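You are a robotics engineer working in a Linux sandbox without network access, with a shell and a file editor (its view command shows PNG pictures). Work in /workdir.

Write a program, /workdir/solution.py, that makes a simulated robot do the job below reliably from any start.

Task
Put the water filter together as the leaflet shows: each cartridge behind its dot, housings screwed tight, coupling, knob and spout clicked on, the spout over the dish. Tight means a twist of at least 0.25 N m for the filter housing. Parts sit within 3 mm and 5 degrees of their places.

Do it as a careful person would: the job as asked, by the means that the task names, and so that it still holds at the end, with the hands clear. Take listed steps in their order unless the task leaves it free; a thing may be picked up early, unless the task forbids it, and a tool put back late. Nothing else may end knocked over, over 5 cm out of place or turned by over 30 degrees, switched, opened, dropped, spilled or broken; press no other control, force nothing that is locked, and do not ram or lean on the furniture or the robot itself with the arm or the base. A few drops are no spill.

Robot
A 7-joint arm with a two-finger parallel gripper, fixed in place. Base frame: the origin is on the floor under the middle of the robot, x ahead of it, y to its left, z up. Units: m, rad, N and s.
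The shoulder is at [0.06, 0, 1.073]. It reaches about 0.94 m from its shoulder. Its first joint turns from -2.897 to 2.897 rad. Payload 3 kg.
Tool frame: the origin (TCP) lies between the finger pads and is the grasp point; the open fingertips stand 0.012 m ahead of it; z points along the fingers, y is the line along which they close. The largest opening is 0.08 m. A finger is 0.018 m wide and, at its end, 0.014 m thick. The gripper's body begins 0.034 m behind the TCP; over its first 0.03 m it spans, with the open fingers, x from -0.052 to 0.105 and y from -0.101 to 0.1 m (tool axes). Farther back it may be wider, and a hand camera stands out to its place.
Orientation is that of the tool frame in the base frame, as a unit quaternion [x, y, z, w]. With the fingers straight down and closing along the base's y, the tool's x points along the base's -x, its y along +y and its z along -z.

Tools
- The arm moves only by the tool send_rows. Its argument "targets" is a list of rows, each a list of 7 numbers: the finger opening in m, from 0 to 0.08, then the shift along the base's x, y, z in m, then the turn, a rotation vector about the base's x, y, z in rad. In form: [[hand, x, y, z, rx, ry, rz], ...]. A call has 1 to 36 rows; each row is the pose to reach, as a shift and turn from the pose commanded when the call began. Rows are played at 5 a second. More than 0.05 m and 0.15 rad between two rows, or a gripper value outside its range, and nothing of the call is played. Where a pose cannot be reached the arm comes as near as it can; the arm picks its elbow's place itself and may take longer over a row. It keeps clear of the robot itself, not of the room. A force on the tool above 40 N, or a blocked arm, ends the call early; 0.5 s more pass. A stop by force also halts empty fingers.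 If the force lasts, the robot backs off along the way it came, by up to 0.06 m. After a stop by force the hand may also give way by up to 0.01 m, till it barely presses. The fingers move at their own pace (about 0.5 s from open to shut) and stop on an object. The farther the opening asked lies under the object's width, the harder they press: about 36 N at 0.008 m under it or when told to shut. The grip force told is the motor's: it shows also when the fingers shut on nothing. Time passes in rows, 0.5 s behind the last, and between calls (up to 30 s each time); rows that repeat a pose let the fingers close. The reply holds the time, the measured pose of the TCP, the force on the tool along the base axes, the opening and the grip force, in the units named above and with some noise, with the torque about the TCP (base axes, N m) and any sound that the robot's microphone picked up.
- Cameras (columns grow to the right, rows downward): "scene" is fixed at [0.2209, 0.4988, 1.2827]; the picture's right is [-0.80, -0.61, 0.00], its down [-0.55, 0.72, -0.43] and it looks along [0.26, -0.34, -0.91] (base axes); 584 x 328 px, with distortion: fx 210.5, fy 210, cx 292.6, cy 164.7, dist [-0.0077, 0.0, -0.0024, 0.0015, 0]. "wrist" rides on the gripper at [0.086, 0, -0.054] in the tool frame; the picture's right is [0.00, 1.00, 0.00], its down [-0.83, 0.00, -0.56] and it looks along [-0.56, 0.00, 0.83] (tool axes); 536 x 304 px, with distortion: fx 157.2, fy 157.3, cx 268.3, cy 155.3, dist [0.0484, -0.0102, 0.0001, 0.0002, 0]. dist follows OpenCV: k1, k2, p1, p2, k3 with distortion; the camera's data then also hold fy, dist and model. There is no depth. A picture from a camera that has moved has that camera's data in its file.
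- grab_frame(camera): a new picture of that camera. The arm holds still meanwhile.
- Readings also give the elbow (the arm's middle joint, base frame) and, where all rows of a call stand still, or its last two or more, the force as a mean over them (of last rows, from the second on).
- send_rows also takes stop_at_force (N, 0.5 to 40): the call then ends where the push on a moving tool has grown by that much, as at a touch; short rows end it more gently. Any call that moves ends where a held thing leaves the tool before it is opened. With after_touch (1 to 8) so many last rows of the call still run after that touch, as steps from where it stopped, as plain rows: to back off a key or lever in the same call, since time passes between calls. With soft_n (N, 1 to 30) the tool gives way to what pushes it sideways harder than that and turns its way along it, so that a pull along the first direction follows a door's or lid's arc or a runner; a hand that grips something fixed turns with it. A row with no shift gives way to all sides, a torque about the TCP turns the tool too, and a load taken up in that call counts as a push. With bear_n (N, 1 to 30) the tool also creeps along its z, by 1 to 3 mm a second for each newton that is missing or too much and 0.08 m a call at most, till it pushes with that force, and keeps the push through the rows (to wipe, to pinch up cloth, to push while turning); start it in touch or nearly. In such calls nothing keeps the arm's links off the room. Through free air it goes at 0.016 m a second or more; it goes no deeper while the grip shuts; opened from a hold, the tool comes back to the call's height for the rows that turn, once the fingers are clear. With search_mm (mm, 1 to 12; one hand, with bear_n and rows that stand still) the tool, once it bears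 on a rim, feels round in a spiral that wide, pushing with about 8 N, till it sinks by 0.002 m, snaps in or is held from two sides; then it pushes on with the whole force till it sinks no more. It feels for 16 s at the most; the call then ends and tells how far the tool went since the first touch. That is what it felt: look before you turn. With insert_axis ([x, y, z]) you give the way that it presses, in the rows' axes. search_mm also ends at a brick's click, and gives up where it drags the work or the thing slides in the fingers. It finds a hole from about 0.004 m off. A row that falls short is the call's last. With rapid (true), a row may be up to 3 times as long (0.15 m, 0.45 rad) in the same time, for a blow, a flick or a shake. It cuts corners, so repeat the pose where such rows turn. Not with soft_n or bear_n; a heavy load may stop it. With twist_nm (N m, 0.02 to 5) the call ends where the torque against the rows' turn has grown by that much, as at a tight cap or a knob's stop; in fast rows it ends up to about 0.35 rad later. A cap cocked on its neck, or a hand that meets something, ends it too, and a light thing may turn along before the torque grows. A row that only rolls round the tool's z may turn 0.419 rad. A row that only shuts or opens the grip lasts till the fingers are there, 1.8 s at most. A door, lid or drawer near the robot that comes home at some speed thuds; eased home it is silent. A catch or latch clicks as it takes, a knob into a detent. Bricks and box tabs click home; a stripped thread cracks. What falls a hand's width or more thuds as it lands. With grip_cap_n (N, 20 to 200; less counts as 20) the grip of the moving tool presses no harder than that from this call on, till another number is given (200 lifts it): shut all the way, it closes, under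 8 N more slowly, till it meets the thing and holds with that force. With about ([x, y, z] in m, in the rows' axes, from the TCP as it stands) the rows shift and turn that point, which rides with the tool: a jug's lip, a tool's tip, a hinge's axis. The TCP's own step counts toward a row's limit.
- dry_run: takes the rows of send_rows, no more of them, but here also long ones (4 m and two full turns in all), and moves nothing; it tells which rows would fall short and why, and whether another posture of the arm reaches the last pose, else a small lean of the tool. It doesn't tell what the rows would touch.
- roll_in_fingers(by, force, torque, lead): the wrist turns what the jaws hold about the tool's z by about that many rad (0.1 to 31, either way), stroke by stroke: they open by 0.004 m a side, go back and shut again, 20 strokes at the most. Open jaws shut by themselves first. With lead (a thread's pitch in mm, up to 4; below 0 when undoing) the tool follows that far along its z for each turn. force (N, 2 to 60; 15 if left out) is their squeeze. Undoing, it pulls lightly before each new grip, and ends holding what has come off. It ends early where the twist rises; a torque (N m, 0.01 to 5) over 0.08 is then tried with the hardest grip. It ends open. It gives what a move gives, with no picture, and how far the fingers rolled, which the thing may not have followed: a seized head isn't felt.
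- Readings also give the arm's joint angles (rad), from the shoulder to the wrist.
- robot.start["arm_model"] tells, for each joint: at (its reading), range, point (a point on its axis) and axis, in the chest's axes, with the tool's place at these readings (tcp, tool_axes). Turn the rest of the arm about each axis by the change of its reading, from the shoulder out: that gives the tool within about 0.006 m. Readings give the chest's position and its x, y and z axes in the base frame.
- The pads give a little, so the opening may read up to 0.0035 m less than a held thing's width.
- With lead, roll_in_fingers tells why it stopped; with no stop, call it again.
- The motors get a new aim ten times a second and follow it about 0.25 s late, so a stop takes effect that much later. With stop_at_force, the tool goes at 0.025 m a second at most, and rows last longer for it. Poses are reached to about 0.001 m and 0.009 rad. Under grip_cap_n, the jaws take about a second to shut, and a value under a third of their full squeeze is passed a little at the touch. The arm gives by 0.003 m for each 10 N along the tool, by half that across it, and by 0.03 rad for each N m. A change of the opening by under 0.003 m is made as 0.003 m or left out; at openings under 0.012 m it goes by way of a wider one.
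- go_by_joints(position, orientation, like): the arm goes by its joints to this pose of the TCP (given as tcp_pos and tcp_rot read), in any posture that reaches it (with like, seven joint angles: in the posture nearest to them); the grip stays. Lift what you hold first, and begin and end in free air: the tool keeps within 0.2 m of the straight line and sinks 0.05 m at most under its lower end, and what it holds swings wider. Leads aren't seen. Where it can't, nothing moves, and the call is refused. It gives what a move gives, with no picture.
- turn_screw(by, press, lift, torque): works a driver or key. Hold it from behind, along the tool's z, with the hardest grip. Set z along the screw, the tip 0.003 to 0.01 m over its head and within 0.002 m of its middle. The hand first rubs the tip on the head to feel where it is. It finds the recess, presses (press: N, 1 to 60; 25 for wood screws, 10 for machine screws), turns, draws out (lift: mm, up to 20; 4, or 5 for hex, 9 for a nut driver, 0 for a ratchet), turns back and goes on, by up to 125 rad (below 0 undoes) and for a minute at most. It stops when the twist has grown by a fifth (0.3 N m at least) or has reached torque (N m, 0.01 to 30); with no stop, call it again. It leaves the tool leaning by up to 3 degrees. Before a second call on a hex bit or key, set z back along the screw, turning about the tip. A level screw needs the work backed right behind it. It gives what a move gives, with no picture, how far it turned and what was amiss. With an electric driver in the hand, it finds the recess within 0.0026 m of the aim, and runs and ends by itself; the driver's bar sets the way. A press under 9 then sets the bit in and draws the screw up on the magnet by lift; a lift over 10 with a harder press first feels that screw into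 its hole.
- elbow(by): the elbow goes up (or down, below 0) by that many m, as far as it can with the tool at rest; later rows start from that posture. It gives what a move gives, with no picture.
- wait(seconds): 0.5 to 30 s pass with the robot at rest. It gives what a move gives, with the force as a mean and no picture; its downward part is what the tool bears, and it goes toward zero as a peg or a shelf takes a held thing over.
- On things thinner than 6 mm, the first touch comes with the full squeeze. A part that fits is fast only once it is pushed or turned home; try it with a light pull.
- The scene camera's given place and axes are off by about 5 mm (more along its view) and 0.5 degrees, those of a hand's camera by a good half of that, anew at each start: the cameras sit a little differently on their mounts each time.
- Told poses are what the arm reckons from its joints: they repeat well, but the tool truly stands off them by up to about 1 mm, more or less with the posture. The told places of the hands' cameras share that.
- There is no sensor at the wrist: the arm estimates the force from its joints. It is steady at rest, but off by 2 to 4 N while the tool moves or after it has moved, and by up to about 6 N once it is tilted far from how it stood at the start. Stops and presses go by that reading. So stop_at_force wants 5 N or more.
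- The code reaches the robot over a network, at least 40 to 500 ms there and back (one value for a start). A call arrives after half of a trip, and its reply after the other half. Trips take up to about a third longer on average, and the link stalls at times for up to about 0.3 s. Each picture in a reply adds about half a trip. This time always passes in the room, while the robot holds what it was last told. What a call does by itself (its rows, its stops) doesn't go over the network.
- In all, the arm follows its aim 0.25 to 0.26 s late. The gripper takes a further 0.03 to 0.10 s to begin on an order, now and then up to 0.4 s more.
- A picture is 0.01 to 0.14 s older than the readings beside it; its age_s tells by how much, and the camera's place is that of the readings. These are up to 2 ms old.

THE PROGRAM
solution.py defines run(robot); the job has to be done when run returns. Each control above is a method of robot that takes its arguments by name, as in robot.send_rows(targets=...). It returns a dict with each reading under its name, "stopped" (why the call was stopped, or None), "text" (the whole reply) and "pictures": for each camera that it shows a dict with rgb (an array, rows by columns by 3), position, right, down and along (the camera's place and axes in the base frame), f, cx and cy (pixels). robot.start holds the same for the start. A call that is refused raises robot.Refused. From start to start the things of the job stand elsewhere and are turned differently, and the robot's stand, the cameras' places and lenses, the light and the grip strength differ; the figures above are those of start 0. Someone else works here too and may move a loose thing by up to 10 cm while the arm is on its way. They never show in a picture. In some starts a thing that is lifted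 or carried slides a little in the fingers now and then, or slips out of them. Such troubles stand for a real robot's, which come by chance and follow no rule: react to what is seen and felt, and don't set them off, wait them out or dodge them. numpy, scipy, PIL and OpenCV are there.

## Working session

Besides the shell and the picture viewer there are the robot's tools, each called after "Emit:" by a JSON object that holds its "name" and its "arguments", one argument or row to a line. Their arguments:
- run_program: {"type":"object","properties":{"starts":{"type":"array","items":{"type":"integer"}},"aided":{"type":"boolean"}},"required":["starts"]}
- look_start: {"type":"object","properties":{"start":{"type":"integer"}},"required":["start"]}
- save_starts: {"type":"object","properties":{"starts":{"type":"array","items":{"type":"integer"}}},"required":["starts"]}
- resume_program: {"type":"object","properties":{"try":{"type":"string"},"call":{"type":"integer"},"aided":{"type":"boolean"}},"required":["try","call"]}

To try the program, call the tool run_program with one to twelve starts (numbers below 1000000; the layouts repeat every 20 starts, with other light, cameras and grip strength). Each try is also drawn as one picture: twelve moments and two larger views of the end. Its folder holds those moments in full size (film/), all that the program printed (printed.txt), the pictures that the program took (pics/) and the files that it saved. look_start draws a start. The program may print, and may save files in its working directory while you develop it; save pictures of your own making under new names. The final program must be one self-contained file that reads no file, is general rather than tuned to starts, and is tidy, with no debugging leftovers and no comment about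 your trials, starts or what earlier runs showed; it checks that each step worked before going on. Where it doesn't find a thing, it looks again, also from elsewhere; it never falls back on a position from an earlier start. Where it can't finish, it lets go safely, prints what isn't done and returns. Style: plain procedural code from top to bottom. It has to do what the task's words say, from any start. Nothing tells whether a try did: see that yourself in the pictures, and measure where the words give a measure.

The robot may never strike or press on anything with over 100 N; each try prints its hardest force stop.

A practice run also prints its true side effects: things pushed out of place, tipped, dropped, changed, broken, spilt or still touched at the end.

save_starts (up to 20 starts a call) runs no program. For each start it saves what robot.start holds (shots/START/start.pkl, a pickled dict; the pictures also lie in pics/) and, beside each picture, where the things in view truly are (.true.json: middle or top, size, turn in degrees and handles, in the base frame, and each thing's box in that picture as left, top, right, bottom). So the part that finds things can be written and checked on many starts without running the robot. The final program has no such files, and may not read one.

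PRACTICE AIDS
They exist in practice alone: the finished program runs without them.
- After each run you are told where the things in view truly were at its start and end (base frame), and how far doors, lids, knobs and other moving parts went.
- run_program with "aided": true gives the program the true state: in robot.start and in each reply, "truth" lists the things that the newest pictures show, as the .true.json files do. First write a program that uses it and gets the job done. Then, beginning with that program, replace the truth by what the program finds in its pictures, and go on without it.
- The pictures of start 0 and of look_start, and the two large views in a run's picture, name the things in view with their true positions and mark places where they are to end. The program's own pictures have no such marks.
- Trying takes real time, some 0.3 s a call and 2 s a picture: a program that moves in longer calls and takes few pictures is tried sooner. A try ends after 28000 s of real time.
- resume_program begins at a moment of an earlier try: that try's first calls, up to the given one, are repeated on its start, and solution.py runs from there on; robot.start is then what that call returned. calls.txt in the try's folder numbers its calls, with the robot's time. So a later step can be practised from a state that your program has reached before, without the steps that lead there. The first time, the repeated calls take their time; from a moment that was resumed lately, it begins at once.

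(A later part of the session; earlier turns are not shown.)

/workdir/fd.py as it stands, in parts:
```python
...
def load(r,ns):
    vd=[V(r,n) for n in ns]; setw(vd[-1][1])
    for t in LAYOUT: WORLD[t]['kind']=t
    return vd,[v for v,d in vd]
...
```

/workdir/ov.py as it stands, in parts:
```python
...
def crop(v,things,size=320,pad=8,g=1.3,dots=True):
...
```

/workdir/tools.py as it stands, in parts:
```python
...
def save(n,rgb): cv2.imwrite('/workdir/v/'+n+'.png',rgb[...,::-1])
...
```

View /workdir/v/a.png

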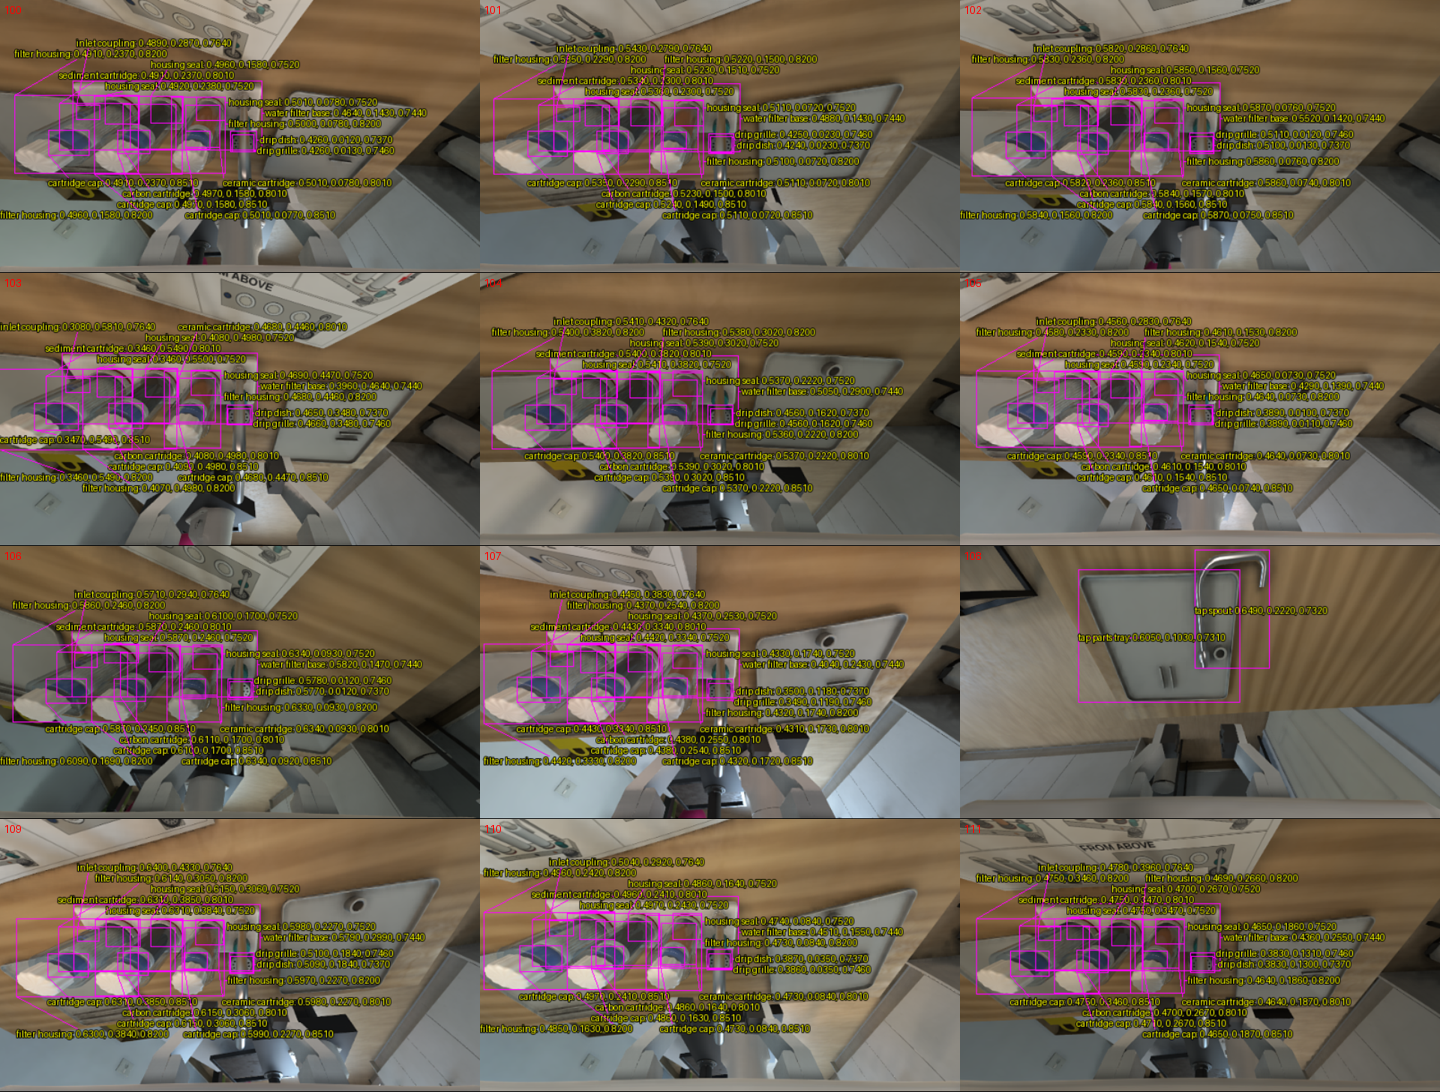

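```bash
cd /workdir && python - <<'E'
from PIL import Image, ImageDraw
import glob, json
ids=[831,852,856,859,864,865,869,873,876,880,885,901,905,909,913,930]
o=Image.new('RGB',(400*4,330*4))
for i,k in enumerate(ids):
    im=Image.open(f'runs/037_start108/pics/{k}_wrist.png').convert('RGB')
    d=json.load(open(f'runs/037_start108/pics/{k}_wrist.json'))
    print(k,d['position'],d['right'],d['along'])
    c=im.crop((168,80,368,245)).resize((400,330),Image.BICUBIC)
    ImageDraw.Draw(c).text((4,4),str(k),fill=(255,0,0)); o.paste(c,(i%4*400,i//4*330))
o.save('v/a.png')
E
```

```text
831 [0.3171, 0.4455, 0.9599] [-0.7883, 0.6154, -0.0002] [0.3486, 0.4462, -0.8243]
852 [0.4729, 0.2384, 1.0246] [0.5377, 0.8431, 0.0019] [0.4737, -0.3003, -0.8279]
856 [0.6899, 0.2495, 1.0082] [0.6726, -0.74, -0.0033] [-0.371, -0.3333, -0.8668]
859 [0.691, 0.2486, 0.9801] [0.6658, -0.7461, -0.0027] [-0.3734, -0.3301, -0.867]
864 [0.6898, 0.2494, 0.9315] [0.6734, -0.7392, -0.0095] [-0.3733, -0.3289, -0.8674]
865 [0.6898, 0.2493, 0.9315] [0.6734, -0.7392, -0.0095] [-0.3733, -0.3288, -0.8675]
869 [0.6985, 0.2592, 0.9742] [0.6724, -0.7403, 0.004] [-0.4096, -0.3765, -0.8309]
873 [0.6137, 0.4678, 1.1348] [0.7838, -0.621, -0.0031] [-0.3583, -0.4482, -0.819]
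876 [0.6121, 0.4686, 0.9763] [0.7881, -0.6155, 0.0054] [-0.3468, -0.4514, -0.8221]
880 [0.6112, 0.4667, 0.9866] [0.7877, -0.6161, 0.0051] [-0.3463, -0.4496, -0.8234]
885 [0.6119, 0.467, 0.9978] [0.7884, -0.6153, 0.0045] [-0.3502, -0.4547, -0.8188]
901 [0.6117, 0.4662, 0.9956] [0.7826, -0.6225, 0.0042] [-0.3541, -0.4506, -0.8195]
905 [0.6118, 0.4656, 1.0059] [0.7864, -0.6176, -0.0047] [-0.3563, -0.4474, -0.8203]
909 [0.6117, 0.4665, 1.0142] [0.7847, -0.6199, 0.0024] [-0.3576, -0.4559, -0.815]
913 [0.6118, 0.4667, 1.0264] [0.7848, -0.6198, 0.0035] [-0.3605, -0.4611, -0.8108]
930 [0.6114, 0.467, 1.0298] [0.7843, -0.6204, 0.0024] [-0.3609, -0.4596, -0.8114]
```

View /workdir/v/a.png

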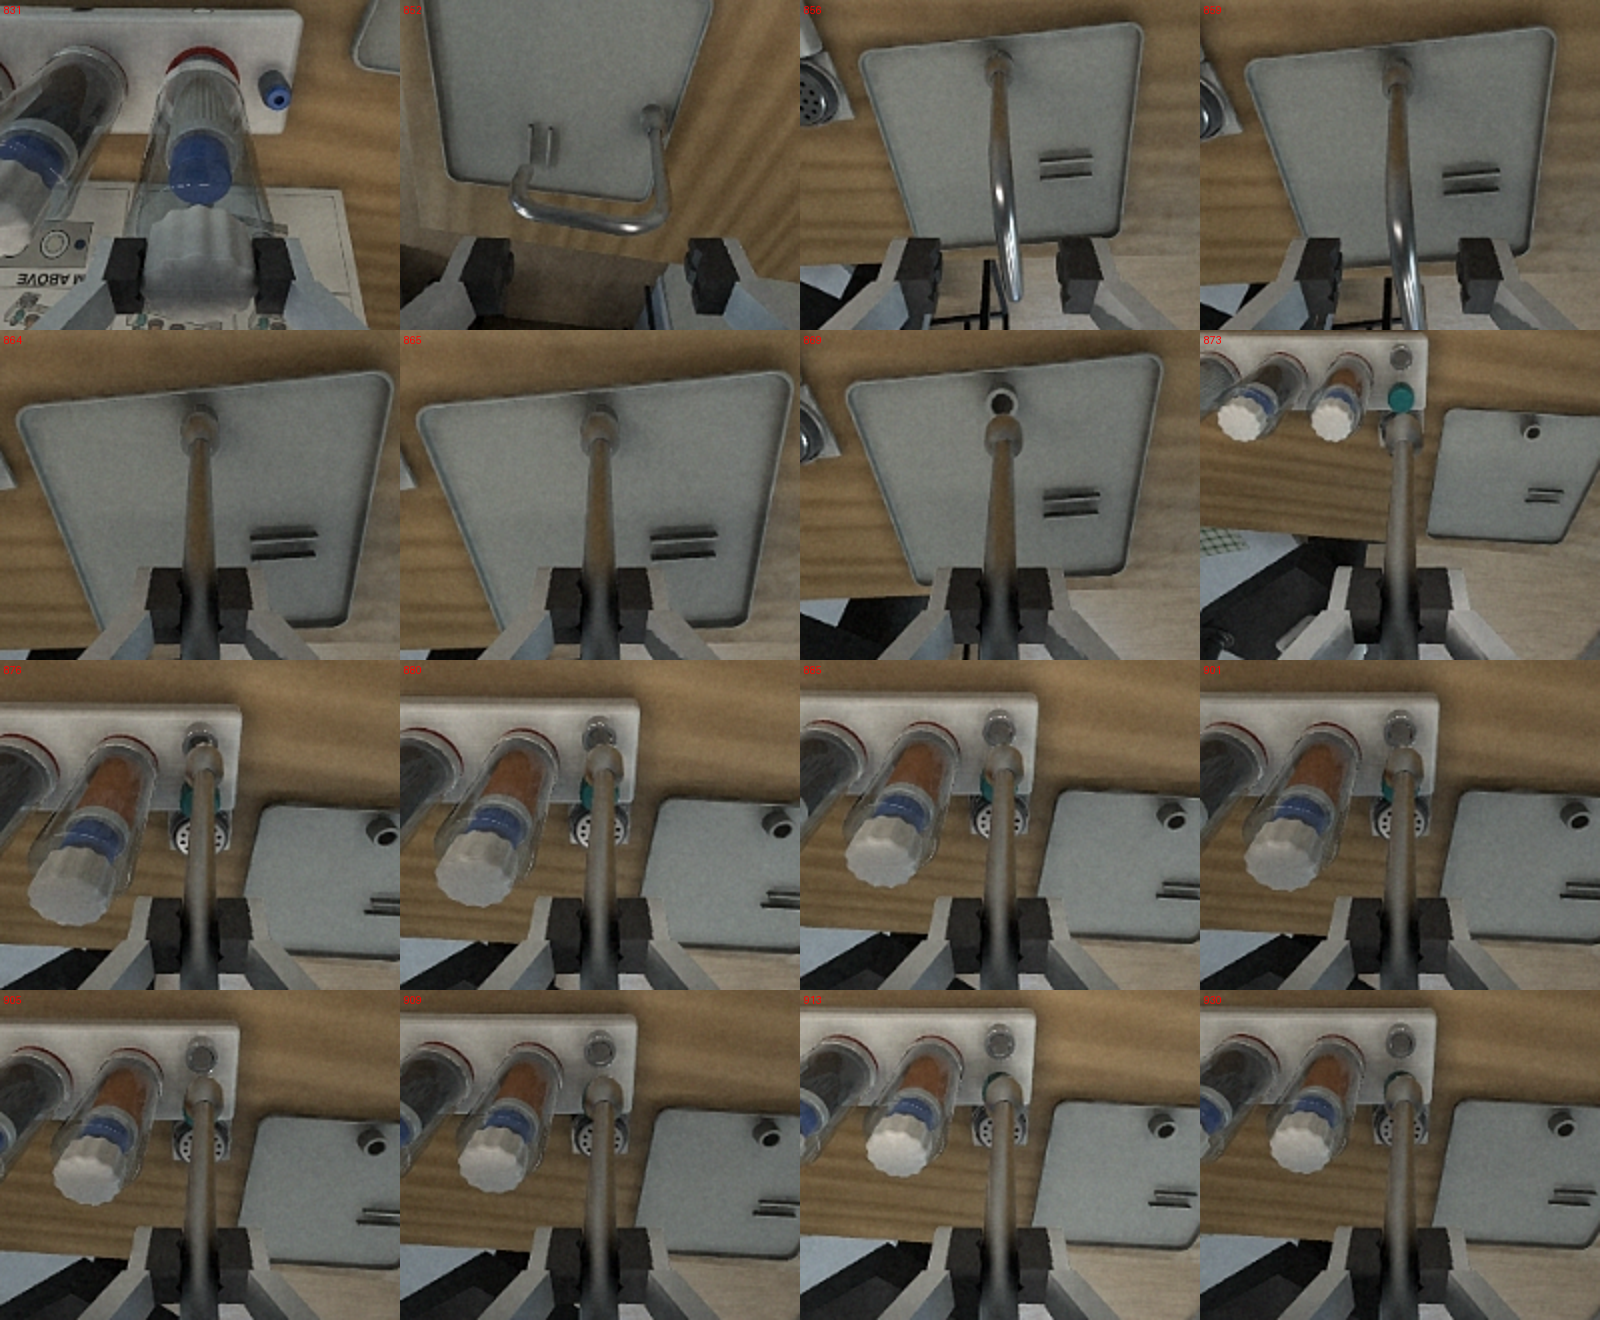

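```bash
cd /workdir && cat cv.py | head -70; cat cases2.py | head -40; grep -n "^def " src/c_vision.py src/e_track.py src/b_shapes.py; grep -n -A8 '"spout"' src/b_shapes.py | head -40
```

```text
from ov import *
def spot(v,p,half,size=300,g=1.6):
    c=project(aim_view(v),p); h=half*v['focal'][0]/((p-v['eye'])@v['axes'])[2]; k=size/(2*h)
    M=np.array([[-k,0,size/2+k*c[0]],[0,-k,size/2+k*c[1]]])
    return gain(cv2.warpAffine(v['rgb'],M,(size,size),flags=cv2.INTER_CUBIC),g)
def after(run,word,k=0,nth=0):
    """number of the look before (k=0) or k looks after the nth log line with word"""
    L=open(glob.glob(f'/workdir/runs/{run}/log.txt')[0]).read().split('\n'); i=[j for j,l in enumerate(L) if word in l][nth]
    ns=[(j,int(l.split()[0][1:])) for j,l in enumerate(L) if l.endswith(' look')]
    return ns[max(a for a,(j,n) in enumerate(ns) if j<i)+k][1]
def setw(d): WORLD.clear(); WORLD.update(d['world']); FITTED.clear(); FITTED.update(d['fitted']); HAND['held']=d['held']
def tru(d,word,p=None): return [(t['centre'],t['tilt']) for t in d['truth'] or [] if word in t['name'] and (p is None or np.linalg.norm((t['centre']-p)[:2])<0.04)]
from cv import *
import os
def looks(run):
    """(step, look number, following lines) for each look"""
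    L=open(f'/workdir/runs/{run}/log.txt').read().split('\n'); step='study'; o=[]
    for j,l in enumerate(L):
        if '=====' in l: step=l.split('=====')[1].strip()
        if l.endswith(' look'):
            nx=[]
            for x in L[j+1:]:
                if x.startswith('#') or '=====' in x: break
                nx.append(x.strip())
            o.append((step,int(l.split()[0][1:]),nx))
    return o
def runs(pat): return sorted(os.path.basename(os.path.dirname(f)) for f in glob.glob(f'/workdir/runs/{pat}*/log.txt'))
src/c_vision.py:8:def learn_camera(start):
src/c_vision.py:16:def make_view(picture, opening):
src/c_vision.py:29:def slopes(image):
src/c_vision.py:33:def tints(image):
src/c_vision.py:49:def aim_view(view):
src/c_vision.py:55:def project(view, points):
src/c_vision.py:68:def in_picture(view, pixels, border=3):
src/c_vision.py:73:def sample(image, pixels):
src/c_vision.py:80:def behind_fingers(view, points):
src/c_vision.py:93:def seen_edges(view, thing, others):
src/c_vision.py:104:def edge_strength(view, pixels, normals):
src/c_vision.py:113:def nearest_edges(view, pixels, normals, reach):
src/c_vision.py:128:def pixel_rates(view, points, pixels, normals):
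src/c_vision.py:133:def fit_thing(views, thing, others, moves, pivot=None, reaches=(3.0, 2.0, 1.5, 1.25), calibrate=False):
src/c_vision.py:172:def unhidden(view, points, others):
src/c_vision.py:180:def shift_scores(views, thing, others, shifts):
src/c_vision.py:198:def square(reach, step):
src/c_vision.py:204:def freedom(shift=(0, 0, 0), spin=(0, 0, 0), axes=np.eye(3)):
src/c_vision.py:215:def likeness(views, thing, others):
src/c_vision.py:219:def locate(views, thing, others, reach=0.008):
src/c_vision.py:238:def find_marks(views, name, yaws):
src/c_vision.py:266:def find_leaflet(views, base):
src/c_vision.py:289:def search(views, thing, others, reach):
src/c_vision.py:303:def nearby(others, thing, views):
src/e_track.py:13:def seen(thing, score):
src/e_track.py:17:def assembly():
src/e_track.py:26:def set_base(base):
src/e_track.py:32:def hiders(view, *names):
src/e_track.py:38:def offset_between(base, other):
src/e_track.py:42:def track_base(view, reach, *ignored):
src/e_track.py:62:def floor_at(spots):
src/e_track.py:73:def ground_under(thing):
src/e_track.py:83:def stands(thing):
src/e_track.py:87:def track_part(views, name, reach, passing=False):
src/e_track.py:109:def track_around(view, spot, *ignored):
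src/e_track.py:117:def well_shown(view, name):
src/e_track.py:124:def look_from(robot, pos, yaw, lean=0.0):
src/e_track.py:136:def bearing_of(pos):
src/e_track.py:140:def survey(robot):
src/e_track.py:162:def set_leaflet(views):
src/e_track.py:169:def lay_out(tray):
src/e_track.py:175:def study_base(robot, far_views):
src/e_track.py:191:def shade(view, points, white):
src/e_track.py:198:def match_colours(shades):
src/e_track.py:206:def read_dots(view):
src/e_track.py:215:def study_tray(robot, tray, far_views):
src/e_track.py:250:def middle_of(thing):
src/e_track.py:255:def lowest_of(thing):
src/e_track.py:260:def rest_poses(kind):
src/e_track.py:273:def blot_out(view, others, blur):
src/e_track.py:297:def search_poses(views, last, others, spot, reach, step):
src/e_track.py:321:def plausibility(thing):
src/e_track.py:328:def level_off(views, thing, others):
src/e_track.py:341:def look_round(robot, spot, height, lean):
src/e_track.py:348:def look_close(robot, name, guess):
src/e_track.py:362:def find_again(robot, name, widely):
src/e_track.py:386:def find_lost(robot, wanted):
src/b_shapes.py:8:def path(corners, step):
src/b_shapes.py:15:def loop(points):
src/b_shapes.py:90:def make_thing(kind, pos, rot=None):
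src/b_shapes.py:94:def shape_of(thing):
src/b_shapes.py:98:def place_in(thing, local):
src/b_shapes.py:102:def yaw_of(thing):
src/b_shapes.py:106:def tilt_of(thing):
src/b_shapes.py:110:def paint_of(thing):
src/b_shapes.py:116:def cloud_of(thing):
src/b_shapes.py:134:def outline(thing, eye):
src/b_shapes.py:167:def through_boxes(start, way, boxes):
src/b_shapes.py:174:def covered(points, eye, thing, margin):
45:    "spout": {"tubes": [(0, 0, 0, 16, 6.3, 0, 0, "b"), (0, 0, 16, 36, 11.9, 0, 3, "tbs"), (0, 0, 42.4, 43.4, 7.9, 0, 0, "b")],
46-              "wires": [(path(SPOUT_BENDS, 5), 6.0)]},
47-    "big tray": {"wires": [(path(rim, 10), 1.5) for rim in TRAY_RIMS], "boxes": [([x, -116, 4], [x, 116, 12]) for x in (-97, -73)]},
48-    "small tray": {"wires": [(path(rim, 10), 1.5) for rim in TRAY_RIMS], "boxes": [([x, -86, 4], [x, -34, 12]) for x in (-27, -3)],
49-                   "tubes": [(104, 0, 4, 20, 12, 8, 0, "")]},
50-    "leaflet": {"wires": [(path([[0.58 * z, -225, z], [0.58 * z, 225, z]], 20), 4.0) for z in range(5, 276, 18)]},
51-}
52-
53-# Spots that have a telling colour.
--
59:         "housing": ("white", circle(10, 8) + 133 * UP), "spout": ("grey", path(SPOUT_BENDS[3:5], 8)),
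60-         "base": ("white", np.array([[x, y, 30] for x in (-33, 33) for y in (-120, -40, 40, 120)]))}
61-
62-CORE = path([[0, 0, 15], [0, 0, 75]], 8)
63-PAINT_LYING = {"sediment": ("white", CORE), "carbon": ("black", CORE), "ceramic": ("orange", CORE),
64-               "knob": ("teal", circle(11, 8) + 8 * UP), "cap": ("blue", circle(11, 8) + 6 * UP),
65-               "housing": ("white", CORE / 4 + 112 * UP)}
66-
67-# How the parts are laid out on their trays: where to look first.
--
69:                         "cap 1": (-91, 70, 0), "cap 2": (-91, 0, 0), "cap 3": (-91, -70, 0), "spout": (104, 0, 1)},
70-          "big tray": {"seal 1": (-85, 85, 8), "seal 2": (-85, 0, 8), "seal 3": (-85, -85, 8),
71-                       "carbon": (-5, 80, 0), "ceramic": (-5, 0, 0), "sediment": (-5, -80, 0),
72-                       "housing 1": (75, -85, 0), "housing 2": (75, 0, 0), "housing 3": (75, 85, 0)}}
73-TRAY_FLOOR = 0.004
74-SPOUT_LEAN = 0.075
75-
76-# What tells the trays and the base from afar: the height of a level, and colours at spots on it.
77-MARKS = {
```

```bash
cd /workdir && cat src/c_vision.py
```

```text
# ---------------------------------------------------------------- pictures

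CAMERA = {"error": np.zeros(6)}


def learn_camera(start):
    """Where the hand camera is said to sit on the tool."""
    picture = start["pictures"]["wrist"]
    CAMERA["at"] = (picture["position"] - ARM["tcp"]) @ ARM["tool"]
    CAMERA["axes"] = ARM["tool"].T @ np.array([picture["right"], picture["down"], picture["along"]]).T
    CAMERA["error"] = np.zeros(6)


def make_view(picture, opening):
    told = Rotation.from_matrix(np.array([picture["right"], picture["down"], picture["along"]]).T).as_matrix()
    tool = told @ CAMERA["axes"].T
    image = cv2.GaussianBlur(picture["rgb"].astype(np.float32), (0, 0), 0.7)
    view = {"image": image, "told": told, "told at": np.array(picture["position"]), "opening": opening,
            "tool": tool, "tcp": picture["position"] - tool @ CAMERA["at"],
            "focal": np.array([picture["f"], picture.get("fy", picture["f"])]),
            "middle": np.array([picture["cx"], picture["cy"]]), "dist": np.array(picture.get("dist", np.zeros(5))),
            "slopes": slopes(image), "crisp": slopes(image - 0.9 * cv2.GaussianBlur(image, (0, 0), 3.0)),
            "level": image.mean(2) + 25, "tints": tints(image)}
    return aim_view(view)


def slopes(image):
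    return [cv2.Sobel(image, cv2.CV_32F, *way, ksize=3, scale=0.125) for way in ((1, 0), (0, 1))]


def tints(image):
    """How much each pixel is of each colour, from 0 to 1; brightness is taken against that of the whole picture."""
    red, green, blue = np.log(image + 8).transpose(2, 0, 1)
    light = (red + green + blue) / 3
    light -= np.median(light[:len(light) * 2 // 3])
    levels = {"blue": np.minimum(blue - red - 0.35, 2 * (blue - green - 0.12)) / 0.3,
              "teal": np.minimum(green - red - 0.3, 2 * (green - blue + 0.2)) / 0.3,
              "red": (red - green - 0.5) / 0.3, "grey": (0.6 - np.abs(red - blue - 0.05)) / 0.25,
              "red line": (cv2.morphologyEx(red - 2 * green + blue, cv2.MORPH_TOPHAT, np.ones((7, 7))) - 0.1) / 0.5,
              "bluer": (blue - red - cv2.GaussianBlur(blue - red, (0, 0), 18) - 0.12) / 0.25,
              "holes": (cv2.morphologyEx(light, cv2.MORPH_BLACKHAT, np.ones((9, 9))) - 0.05) / 0.2,
              "orange": (red - blue - 0.7) / 0.4, "black": (-0.2 - light) / 0.4,
              "white": (light - 0.05) / 0.3, "dark": (0.3 - light) / 0.4}
    return {name: np.clip(level, 0.0, 1.0) for name, level in levels.items()}


def aim_view(view):
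    view["eye"] = view["told at"] + view["told"] @ CAMERA["error"][:3]
    view["axes"] = view["told"] @ turn(CAMERA["error"][3:])
    return view


def project(view, points):
    """Pixels of the points; far outside the picture for those that aren't in front of the camera."""
    local = (points - view["eye"]) @ view["axes"]
    depth = np.maximum(local[..., 2], 1e-6)
    x, y = np.clip(local[..., 0] / depth, -1.9, 1.9), np.clip(local[..., 1] / depth, -1.3, 1.3)
    k1, k2, p1, p2, k3 = view["dist"]
    r2 = x * x + y * y
    gain = 1 + r2 * (k1 + r2 * (k2 + r2 * k3))
    bent = np.stack([x * gain + 2 * p1 * x * y + p2 * (r2 + 2 * x * x), y * gain + p1 * (r2 + 2 * y * y) + 2 * p2 * x * y], -1)
    return np.where(((np.abs(x) < 1.9) & (np.abs(y) < 1.3) & (depth > 0.02))[..., None],
                    bent * view["focal"] + view["middle"], -1000.0)


def in_picture(view, pixels, border=3):
    height, width = view["image"].shape[:2]
    return ((pixels > border) & (pixels < [width - 1 - border, height - 1 - border])).all(-1)


def sample(image, pixels):
    flat = pixels.reshape(-1, 2).astype(np.float32)
    padded = np.resize(flat, (-(-len(flat) // 512), 512, 2))
    values = cv2.remap(image, padded, None, cv2.INTER_LINEAR, borderMode=cv2.BORDER_REPLICATE)
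    return values.reshape(-1, *image.shape[2:])[:len(flat)].reshape(pixels.shape[:-1] + image.shape[2:])


def behind_fingers(view, points):
    """Which points the fingers hide; they are grown by the uncertainty of the camera's place."""
    half = view["opening"] / 2
    boxes = np.array([[[-0.012, half - 0.002, -0.014], [0.012, half + 0.017, 0.014]],
                      [[-0.013, half + 0.002, -0.024], [0.013, half + 0.025, -0.008]],
                      [[-0.014, half - 0.002, -0.04], [0.014, half + 0.03, -0.022]],
                      [[-0.034, -0.11, -0.1], [0.034, 0.11, -0.032]]])
    mirrored = boxes[:3] * [1, -1, 1]
    mirrored[:, :, 1] = mirrored[:, ::-1, 1]
    start = (points - view["tcp"]) @ view["tool"]
    return through_boxes(start, (view["eye"] - points) @ view["tool"], np.vstack([boxes, mirrored]))


def seen_edges(view, thing, others):
    """The thing's edge points that show in the view, their pixels and the edges' normals in the picture."""
    points, ways = outline(thing, view["eye"])
    pixels = project(view, points)
    show = ~covered(points, view["eye"], thing, -0.3)
    show[show] = unhidden(view, points[show], others)
    points, pixels = points[show], pixels[show]
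    run = unit(project(view, points + 1e-4 * ways[show]) - pixels)
    return points, pixels, np.stack([-run[:, 1], run[:, 0]], 1)


def edge_strength(view, pixels, normals):
    """Contrast across the edges at these pixels, from 0 to 1."""
    right, down = (sample(slope, pixels) for slope in view["crisp"])
    across = np.linalg.norm(right * normals[:, :1] + down * normals[:, 1:], axis=-1)
    along = np.linalg.norm(right * normals[:, 1:] - down * normals[:, :1], axis=-1)
    contrast = np.maximum(across - along, 0.0) / sample(view["level"], pixels)
    return contrast / (contrast + 0.03)


def nearest_edges(view, pixels, normals, reach):
    """How far along its normal each pixel lies from an edge in the picture, and that edge's weight."""
    steps = np.arange(-reach - 0.25, reach + 0.3, 0.25)
    spots = pixels[:, None] + steps[:, None] * normals[:, None]
    across = sum(sample(view["slopes"][i], spots) * normals[:, None, i:i + 1] for i in (0, 1))
    slope = cv2.GaussianBlur(np.linalg.norm(across, axis=2), (5, 1), 1.0, borderType=cv2.BORDER_REPLICATE)
    peaks = (slope[:, 1:-1] >= slope[:, :-2]) & (slope[:, 1:-1] > slope[:, 2:])
    merit = slope[:, 1:-1] * peaks * np.exp(-(steps[1:-1] / reach) ** 2)
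    best, rows = merit.argmax(1) + 1, np.arange(len(pixels))
    before, peak, after = slope[rows, best - 1], slope[rows, best], slope[rows, best + 1]
    offset = steps[best] + 0.125 * np.clip((before - after) / np.minimum(before - 2 * peak + after, -1e-6), -1, 1)
    contrast = peak / sample(view["level"], pixels)
    return offset, (merit.max(1) > 0) * np.clip((contrast - 0.02) / 0.1, 0.0, 1.0)


def pixel_rates(view, points, pixels, normals):
    """Pixels along the normals for each metre that the points move along x, y and z."""
    return np.stack([((project(view, points + 1e-4 * way) - pixels) * normals).sum(1) / 1e-4 for way in np.eye(3)], 1)


def fit_thing(views, thing, others, moves, pivot=None, reaches=(3.0, 2.0, 1.5, 1.25), calibrate=False):
    """Move the thing till its edges lie on those in the views.

    Each column of moves is a shift and a turn about pivot that is as likely as the others. With calibrate,
    the camera's place on the hand is fitted too."""
    thing = dict(thing)
    pivot = np.zeros(3) if pivot is None else (pivot - thing["pos"]) @ thing["rot"]
    count = moves.shape[1]
    spread = np.array([0.005, 0.005, 0.005, 0.01, 0.01, 0.01]) * calibrate
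    gone = np.r_[np.zeros(count), calibrate * CAMERA["error"] / np.maximum(spread, 1e-9)]
    for reach in reaches:
        rates, offsets, weights = [], [], []
        centre = place_in(thing, pivot)
        for view in views:
            points, pixels, normals = seen_edges(aim_view(view), thing, others)
            if len(points) < 8:
                continue
            rate = pixel_rates(view, points, pixels, normals)
            own = np.hstack([rate, np.cross(points - centre, rate)]) @ moves
            camera = -np.hstack([rate @ view["told"], np.cross(points - view["eye"], rate) @ view["told"]]) * spread
            offset, weight = nearest_edges(view, pixels, normals, reach)
            rates.append(np.hstack([own, camera]))
            offsets.append(offset)
            weights.append(weight)
        if not rates:
            return thing
        rates, offsets, weights = np.vstack(rates), np.concatenate(offsets), np.concatenate(weights)
        step = np.zeros(count + 6)
        for _ in range(5):
            trust = weights / (1 + ((offsets - rates @ step) / (0.35 * reach)) ** 2) ** 1.5
            step = np.linalg.solve(rates.T @ (rates * trust[:, None]) + np.eye(count + 6), rates.T @ (trust * offsets) - gone)
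        gone += step
        twist = moves @ step[:count]
        thing["rot"] = turn(twist[3:]) @ thing["rot"]
        thing["pos"] = centre + twist[:3] - thing["rot"] @ pivot
        CAMERA["error"] = CAMERA["error"] + step[count:] * spread
    return thing


def unhidden(view, points, others):
    show = in_picture(view, project(view, points)) & ~behind_fingers(view, points)
    for other in others:
        if show.any():
            show[show] = ~covered(points[show], view["eye"], other, 1.0)
    return show


def shift_scores(views, thing, others, shifts):
    """For each small shift of the thing, how well its edges and its colour agree with the views."""
    edges, count, colour, spots = np.zeros(len(shifts)), 0, np.zeros(len(shifts)), 0
    tint, paint = paint_of(thing)
    for view in views:
        points, _, normals = seen_edges(view, thing, others)
        if len(points) >= 8:
            every = slice(None, None, 1 + len(points) // 110)
            moved = project(view, points[every] + shifts[:, None])
            edges += (edge_strength(view, moved, normals[every]) * in_picture(view, moved)).sum(1)
            count += len(points[every])
            shown = paint[unhidden(view, paint, others)]
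            if len(shown):
                colour += sample(view["tints"][tint], project(view, shown + shifts[:, None])).sum(1)
                spots += len(shown)
    return edges / (count + 5) * (0.3 + 0.7 * (colour + 0.5) / (spots + 1))


def square(reach, step):
    line = np.arange(-round(reach / step), round(reach / step) + 1) * step
    x, y = np.meshgrid(line, line)
    return np.c_[x.ravel(), y.ravel(), np.zeros(x.size)]


def freedom(shift=(0, 0, 0), spin=(0, 0, 0), axes=np.eye(3)):
    """Columns for fit_thing, from the likely shifts along the axes and turns about them."""
    both = np.kron(np.eye(2), axes) * np.r_[shift, spin]
    return both[:, np.r_[shift, spin] > 0]


STANDING = freedom((0.01, 0.01, 0))
TURNING = freedom((0.01, 0.01, 0), (0, 0, 0.05))
LEANING = freedom((0.005, 0.005, 0), (0.04, 0.04, 0.1))


def likeness(views, thing, others):
    return float(shift_scores(views, thing, others, np.zeros((1, 3)))[0])


def locate(views, thing, others, reach=0.008):
    """Find a standing thing that is within reach of where it is thought to be; also gives its likeness there.
    The base is heavy, so it is rather taken to have stayed."""
    shifts = square(reach, reach / 8)
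    odds = 1 - 0.3 * (thing["kind"] == "base") * np.linalg.norm(shifts, axis=1) / reach
    thing = dict(thing, pos=thing["pos"] + shifts[(odds * shift_scores(views, thing, others, shifts)).argmax()])
    moves = STANDING if thing["kind"] in PAINT and thing["kind"] not in ("base", "spout") and tilt_of(thing) < 1 else TURNING
    if thing["kind"] == "spout" and len(views) > 1:
        moves = LEANING
    thing = fit_thing(views, thing, others, moves)
    return thing, likeness(views, thing, others)


# ---------------------------------------------------------------- finding things from afar

MAP_STEP = 0.004
MAP = square(0.8, MAP_STEP).reshape(401, 401, 3) + [0.3, 0.2, TABLE]


def find_marks(views, name, yaws):
    """The place of a tray or of the base, by its colours on a map of the table; also gives how well they agree."""
    level, marks = MARKS[name]
    spots = MAP + level * MM * UP
    sums, total = {tint: 0.0 for tint, _ in marks}, 1e-3
    for view in views:
        distance = np.linalg.norm(spots - view["eye"], axis=2)
        pixels = project(view, spots)
        weight = in_picture(view, pixels) & (distance < 0.85)
        weight[weight] = ~behind_fingers(view, spots[weight])
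        weight = weight / distance ** 4
        total = total + weight
        for tint in sums:
            sums[tint] = sums[tint] + weight * sample(view["tints"][tint], pixels)
    maps = {tint: np.pad(cv2.GaussianBlur((sums[tint] / total).astype(np.float32), (0, 0), 0.6), 50) for tint in sums}
    if "red line" in maps:
        maps["red line"] = np.minimum(3 * maps["red line"], 1.0)
    best = (-1.0, None)
    for yaw in yaws:
        score = np.zeros(MAP.shape[:2], np.float32)
        for tint, points in marks:
            cells = np.round(points * MM @ turn(UP * yaw).T / MAP_STEP).astype(int) + 50
            score += np.sqrt(sum(maps[tint][y:y + len(MAP), x:x + len(MAP)] for x, y, _ in cells) / len(cells)) / len(marks)
        if score.max() > best[0]:
            best = (float(score.max()), make_thing(name, MAP[np.unravel_index(score.argmax(), score.shape)], turn(UP * yaw)))
    return best[1], best[0]


def find_leaflet(views, base):
    """The leaflet behind the base: the sloping plane on which the views show the same print."""
    across, height = np.meshgrid(np.arange(-0.45, 0.451, 0.006), np.arange(0.02, 0.2, 0.006))
    sheet = np.stack([0.58 * height, across, height], 2)
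    greys = [cv2.GaussianBlur(np.log(view["image"].mean(2) + 8), (0, 0), 0.8) for view in views]
    best = (0.0, None)
    for yaw in np.radians(np.arange(-39, 40, 3)):
        for back in np.arange(0.04, 0.3, 0.008):
            plane = make_thing("leaflet", place_in(base, np.array([back, 0, 0])), base["rot"] @ turn(UP * yaw))
            spots = place_in(plane, sheet)
            prints = []
            for view, grey in zip(views, greys):
                pixels = project(view, spots)
                patch = sample(grey, pixels)
                detail = patch - cv2.blur(patch, (7, 7))
                prints.append(in_picture(view, pixels) * detail / np.sqrt(cv2.blur(detail ** 2, (9, 9)) + 0.003))
            alike = (sum(prints) ** 2 - sum(one ** 2 for one in prints)).mean(0)
            window = np.convolve(alike, np.ones(68) / 68, "same")
            if window.max() > best[0]:
                best = (float(window.max()), dict(plane, pos=place_in(plane, np.array([0, across[0, window.argmax()], 0]))))
    return best[1], best[0]


def search(views, thing, others, reach):
    """Look for a standing thing within reach of where it was; gives the best match and its likeness."""
    tile = square(0.024, 0.003)
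    found = []
    for middle in square(reach, 0.051):
        there = dict(thing, pos=thing["pos"] + middle)
        scores = shift_scores(views, there, nearby(others, there, views), tile)
        for other in others:
            scores *= np.linalg.norm((there["pos"] + tile - other["pos"])[:, :2], axis=1) > 0.02
        found.append((scores.max(), dict(there, pos=there["pos"] + tile[scores.argmax()])))
    found.sort(key=lambda match: -match[0])
    return max((locate(views, match, others, 0.004) for _, match in found[:5]), key=lambda match: match[1])


def nearby(others, thing, views):
    """Those of the others that may hide the thing in one of the views."""
    eyes = np.array([view["eye"] for view in views])
    spots = np.tile(thing["pos"], (len(eyes), 1))
    return [other for other in others
            if segment_distance(other["pos"][None] * [1, 1, 0], spots * [1, 1, 0], eyes * [1, 1, 0] + 1e-6).min()
            < {"base": 0.25, "spout": 0.18}.get(other["kind"], 0.1)]
```

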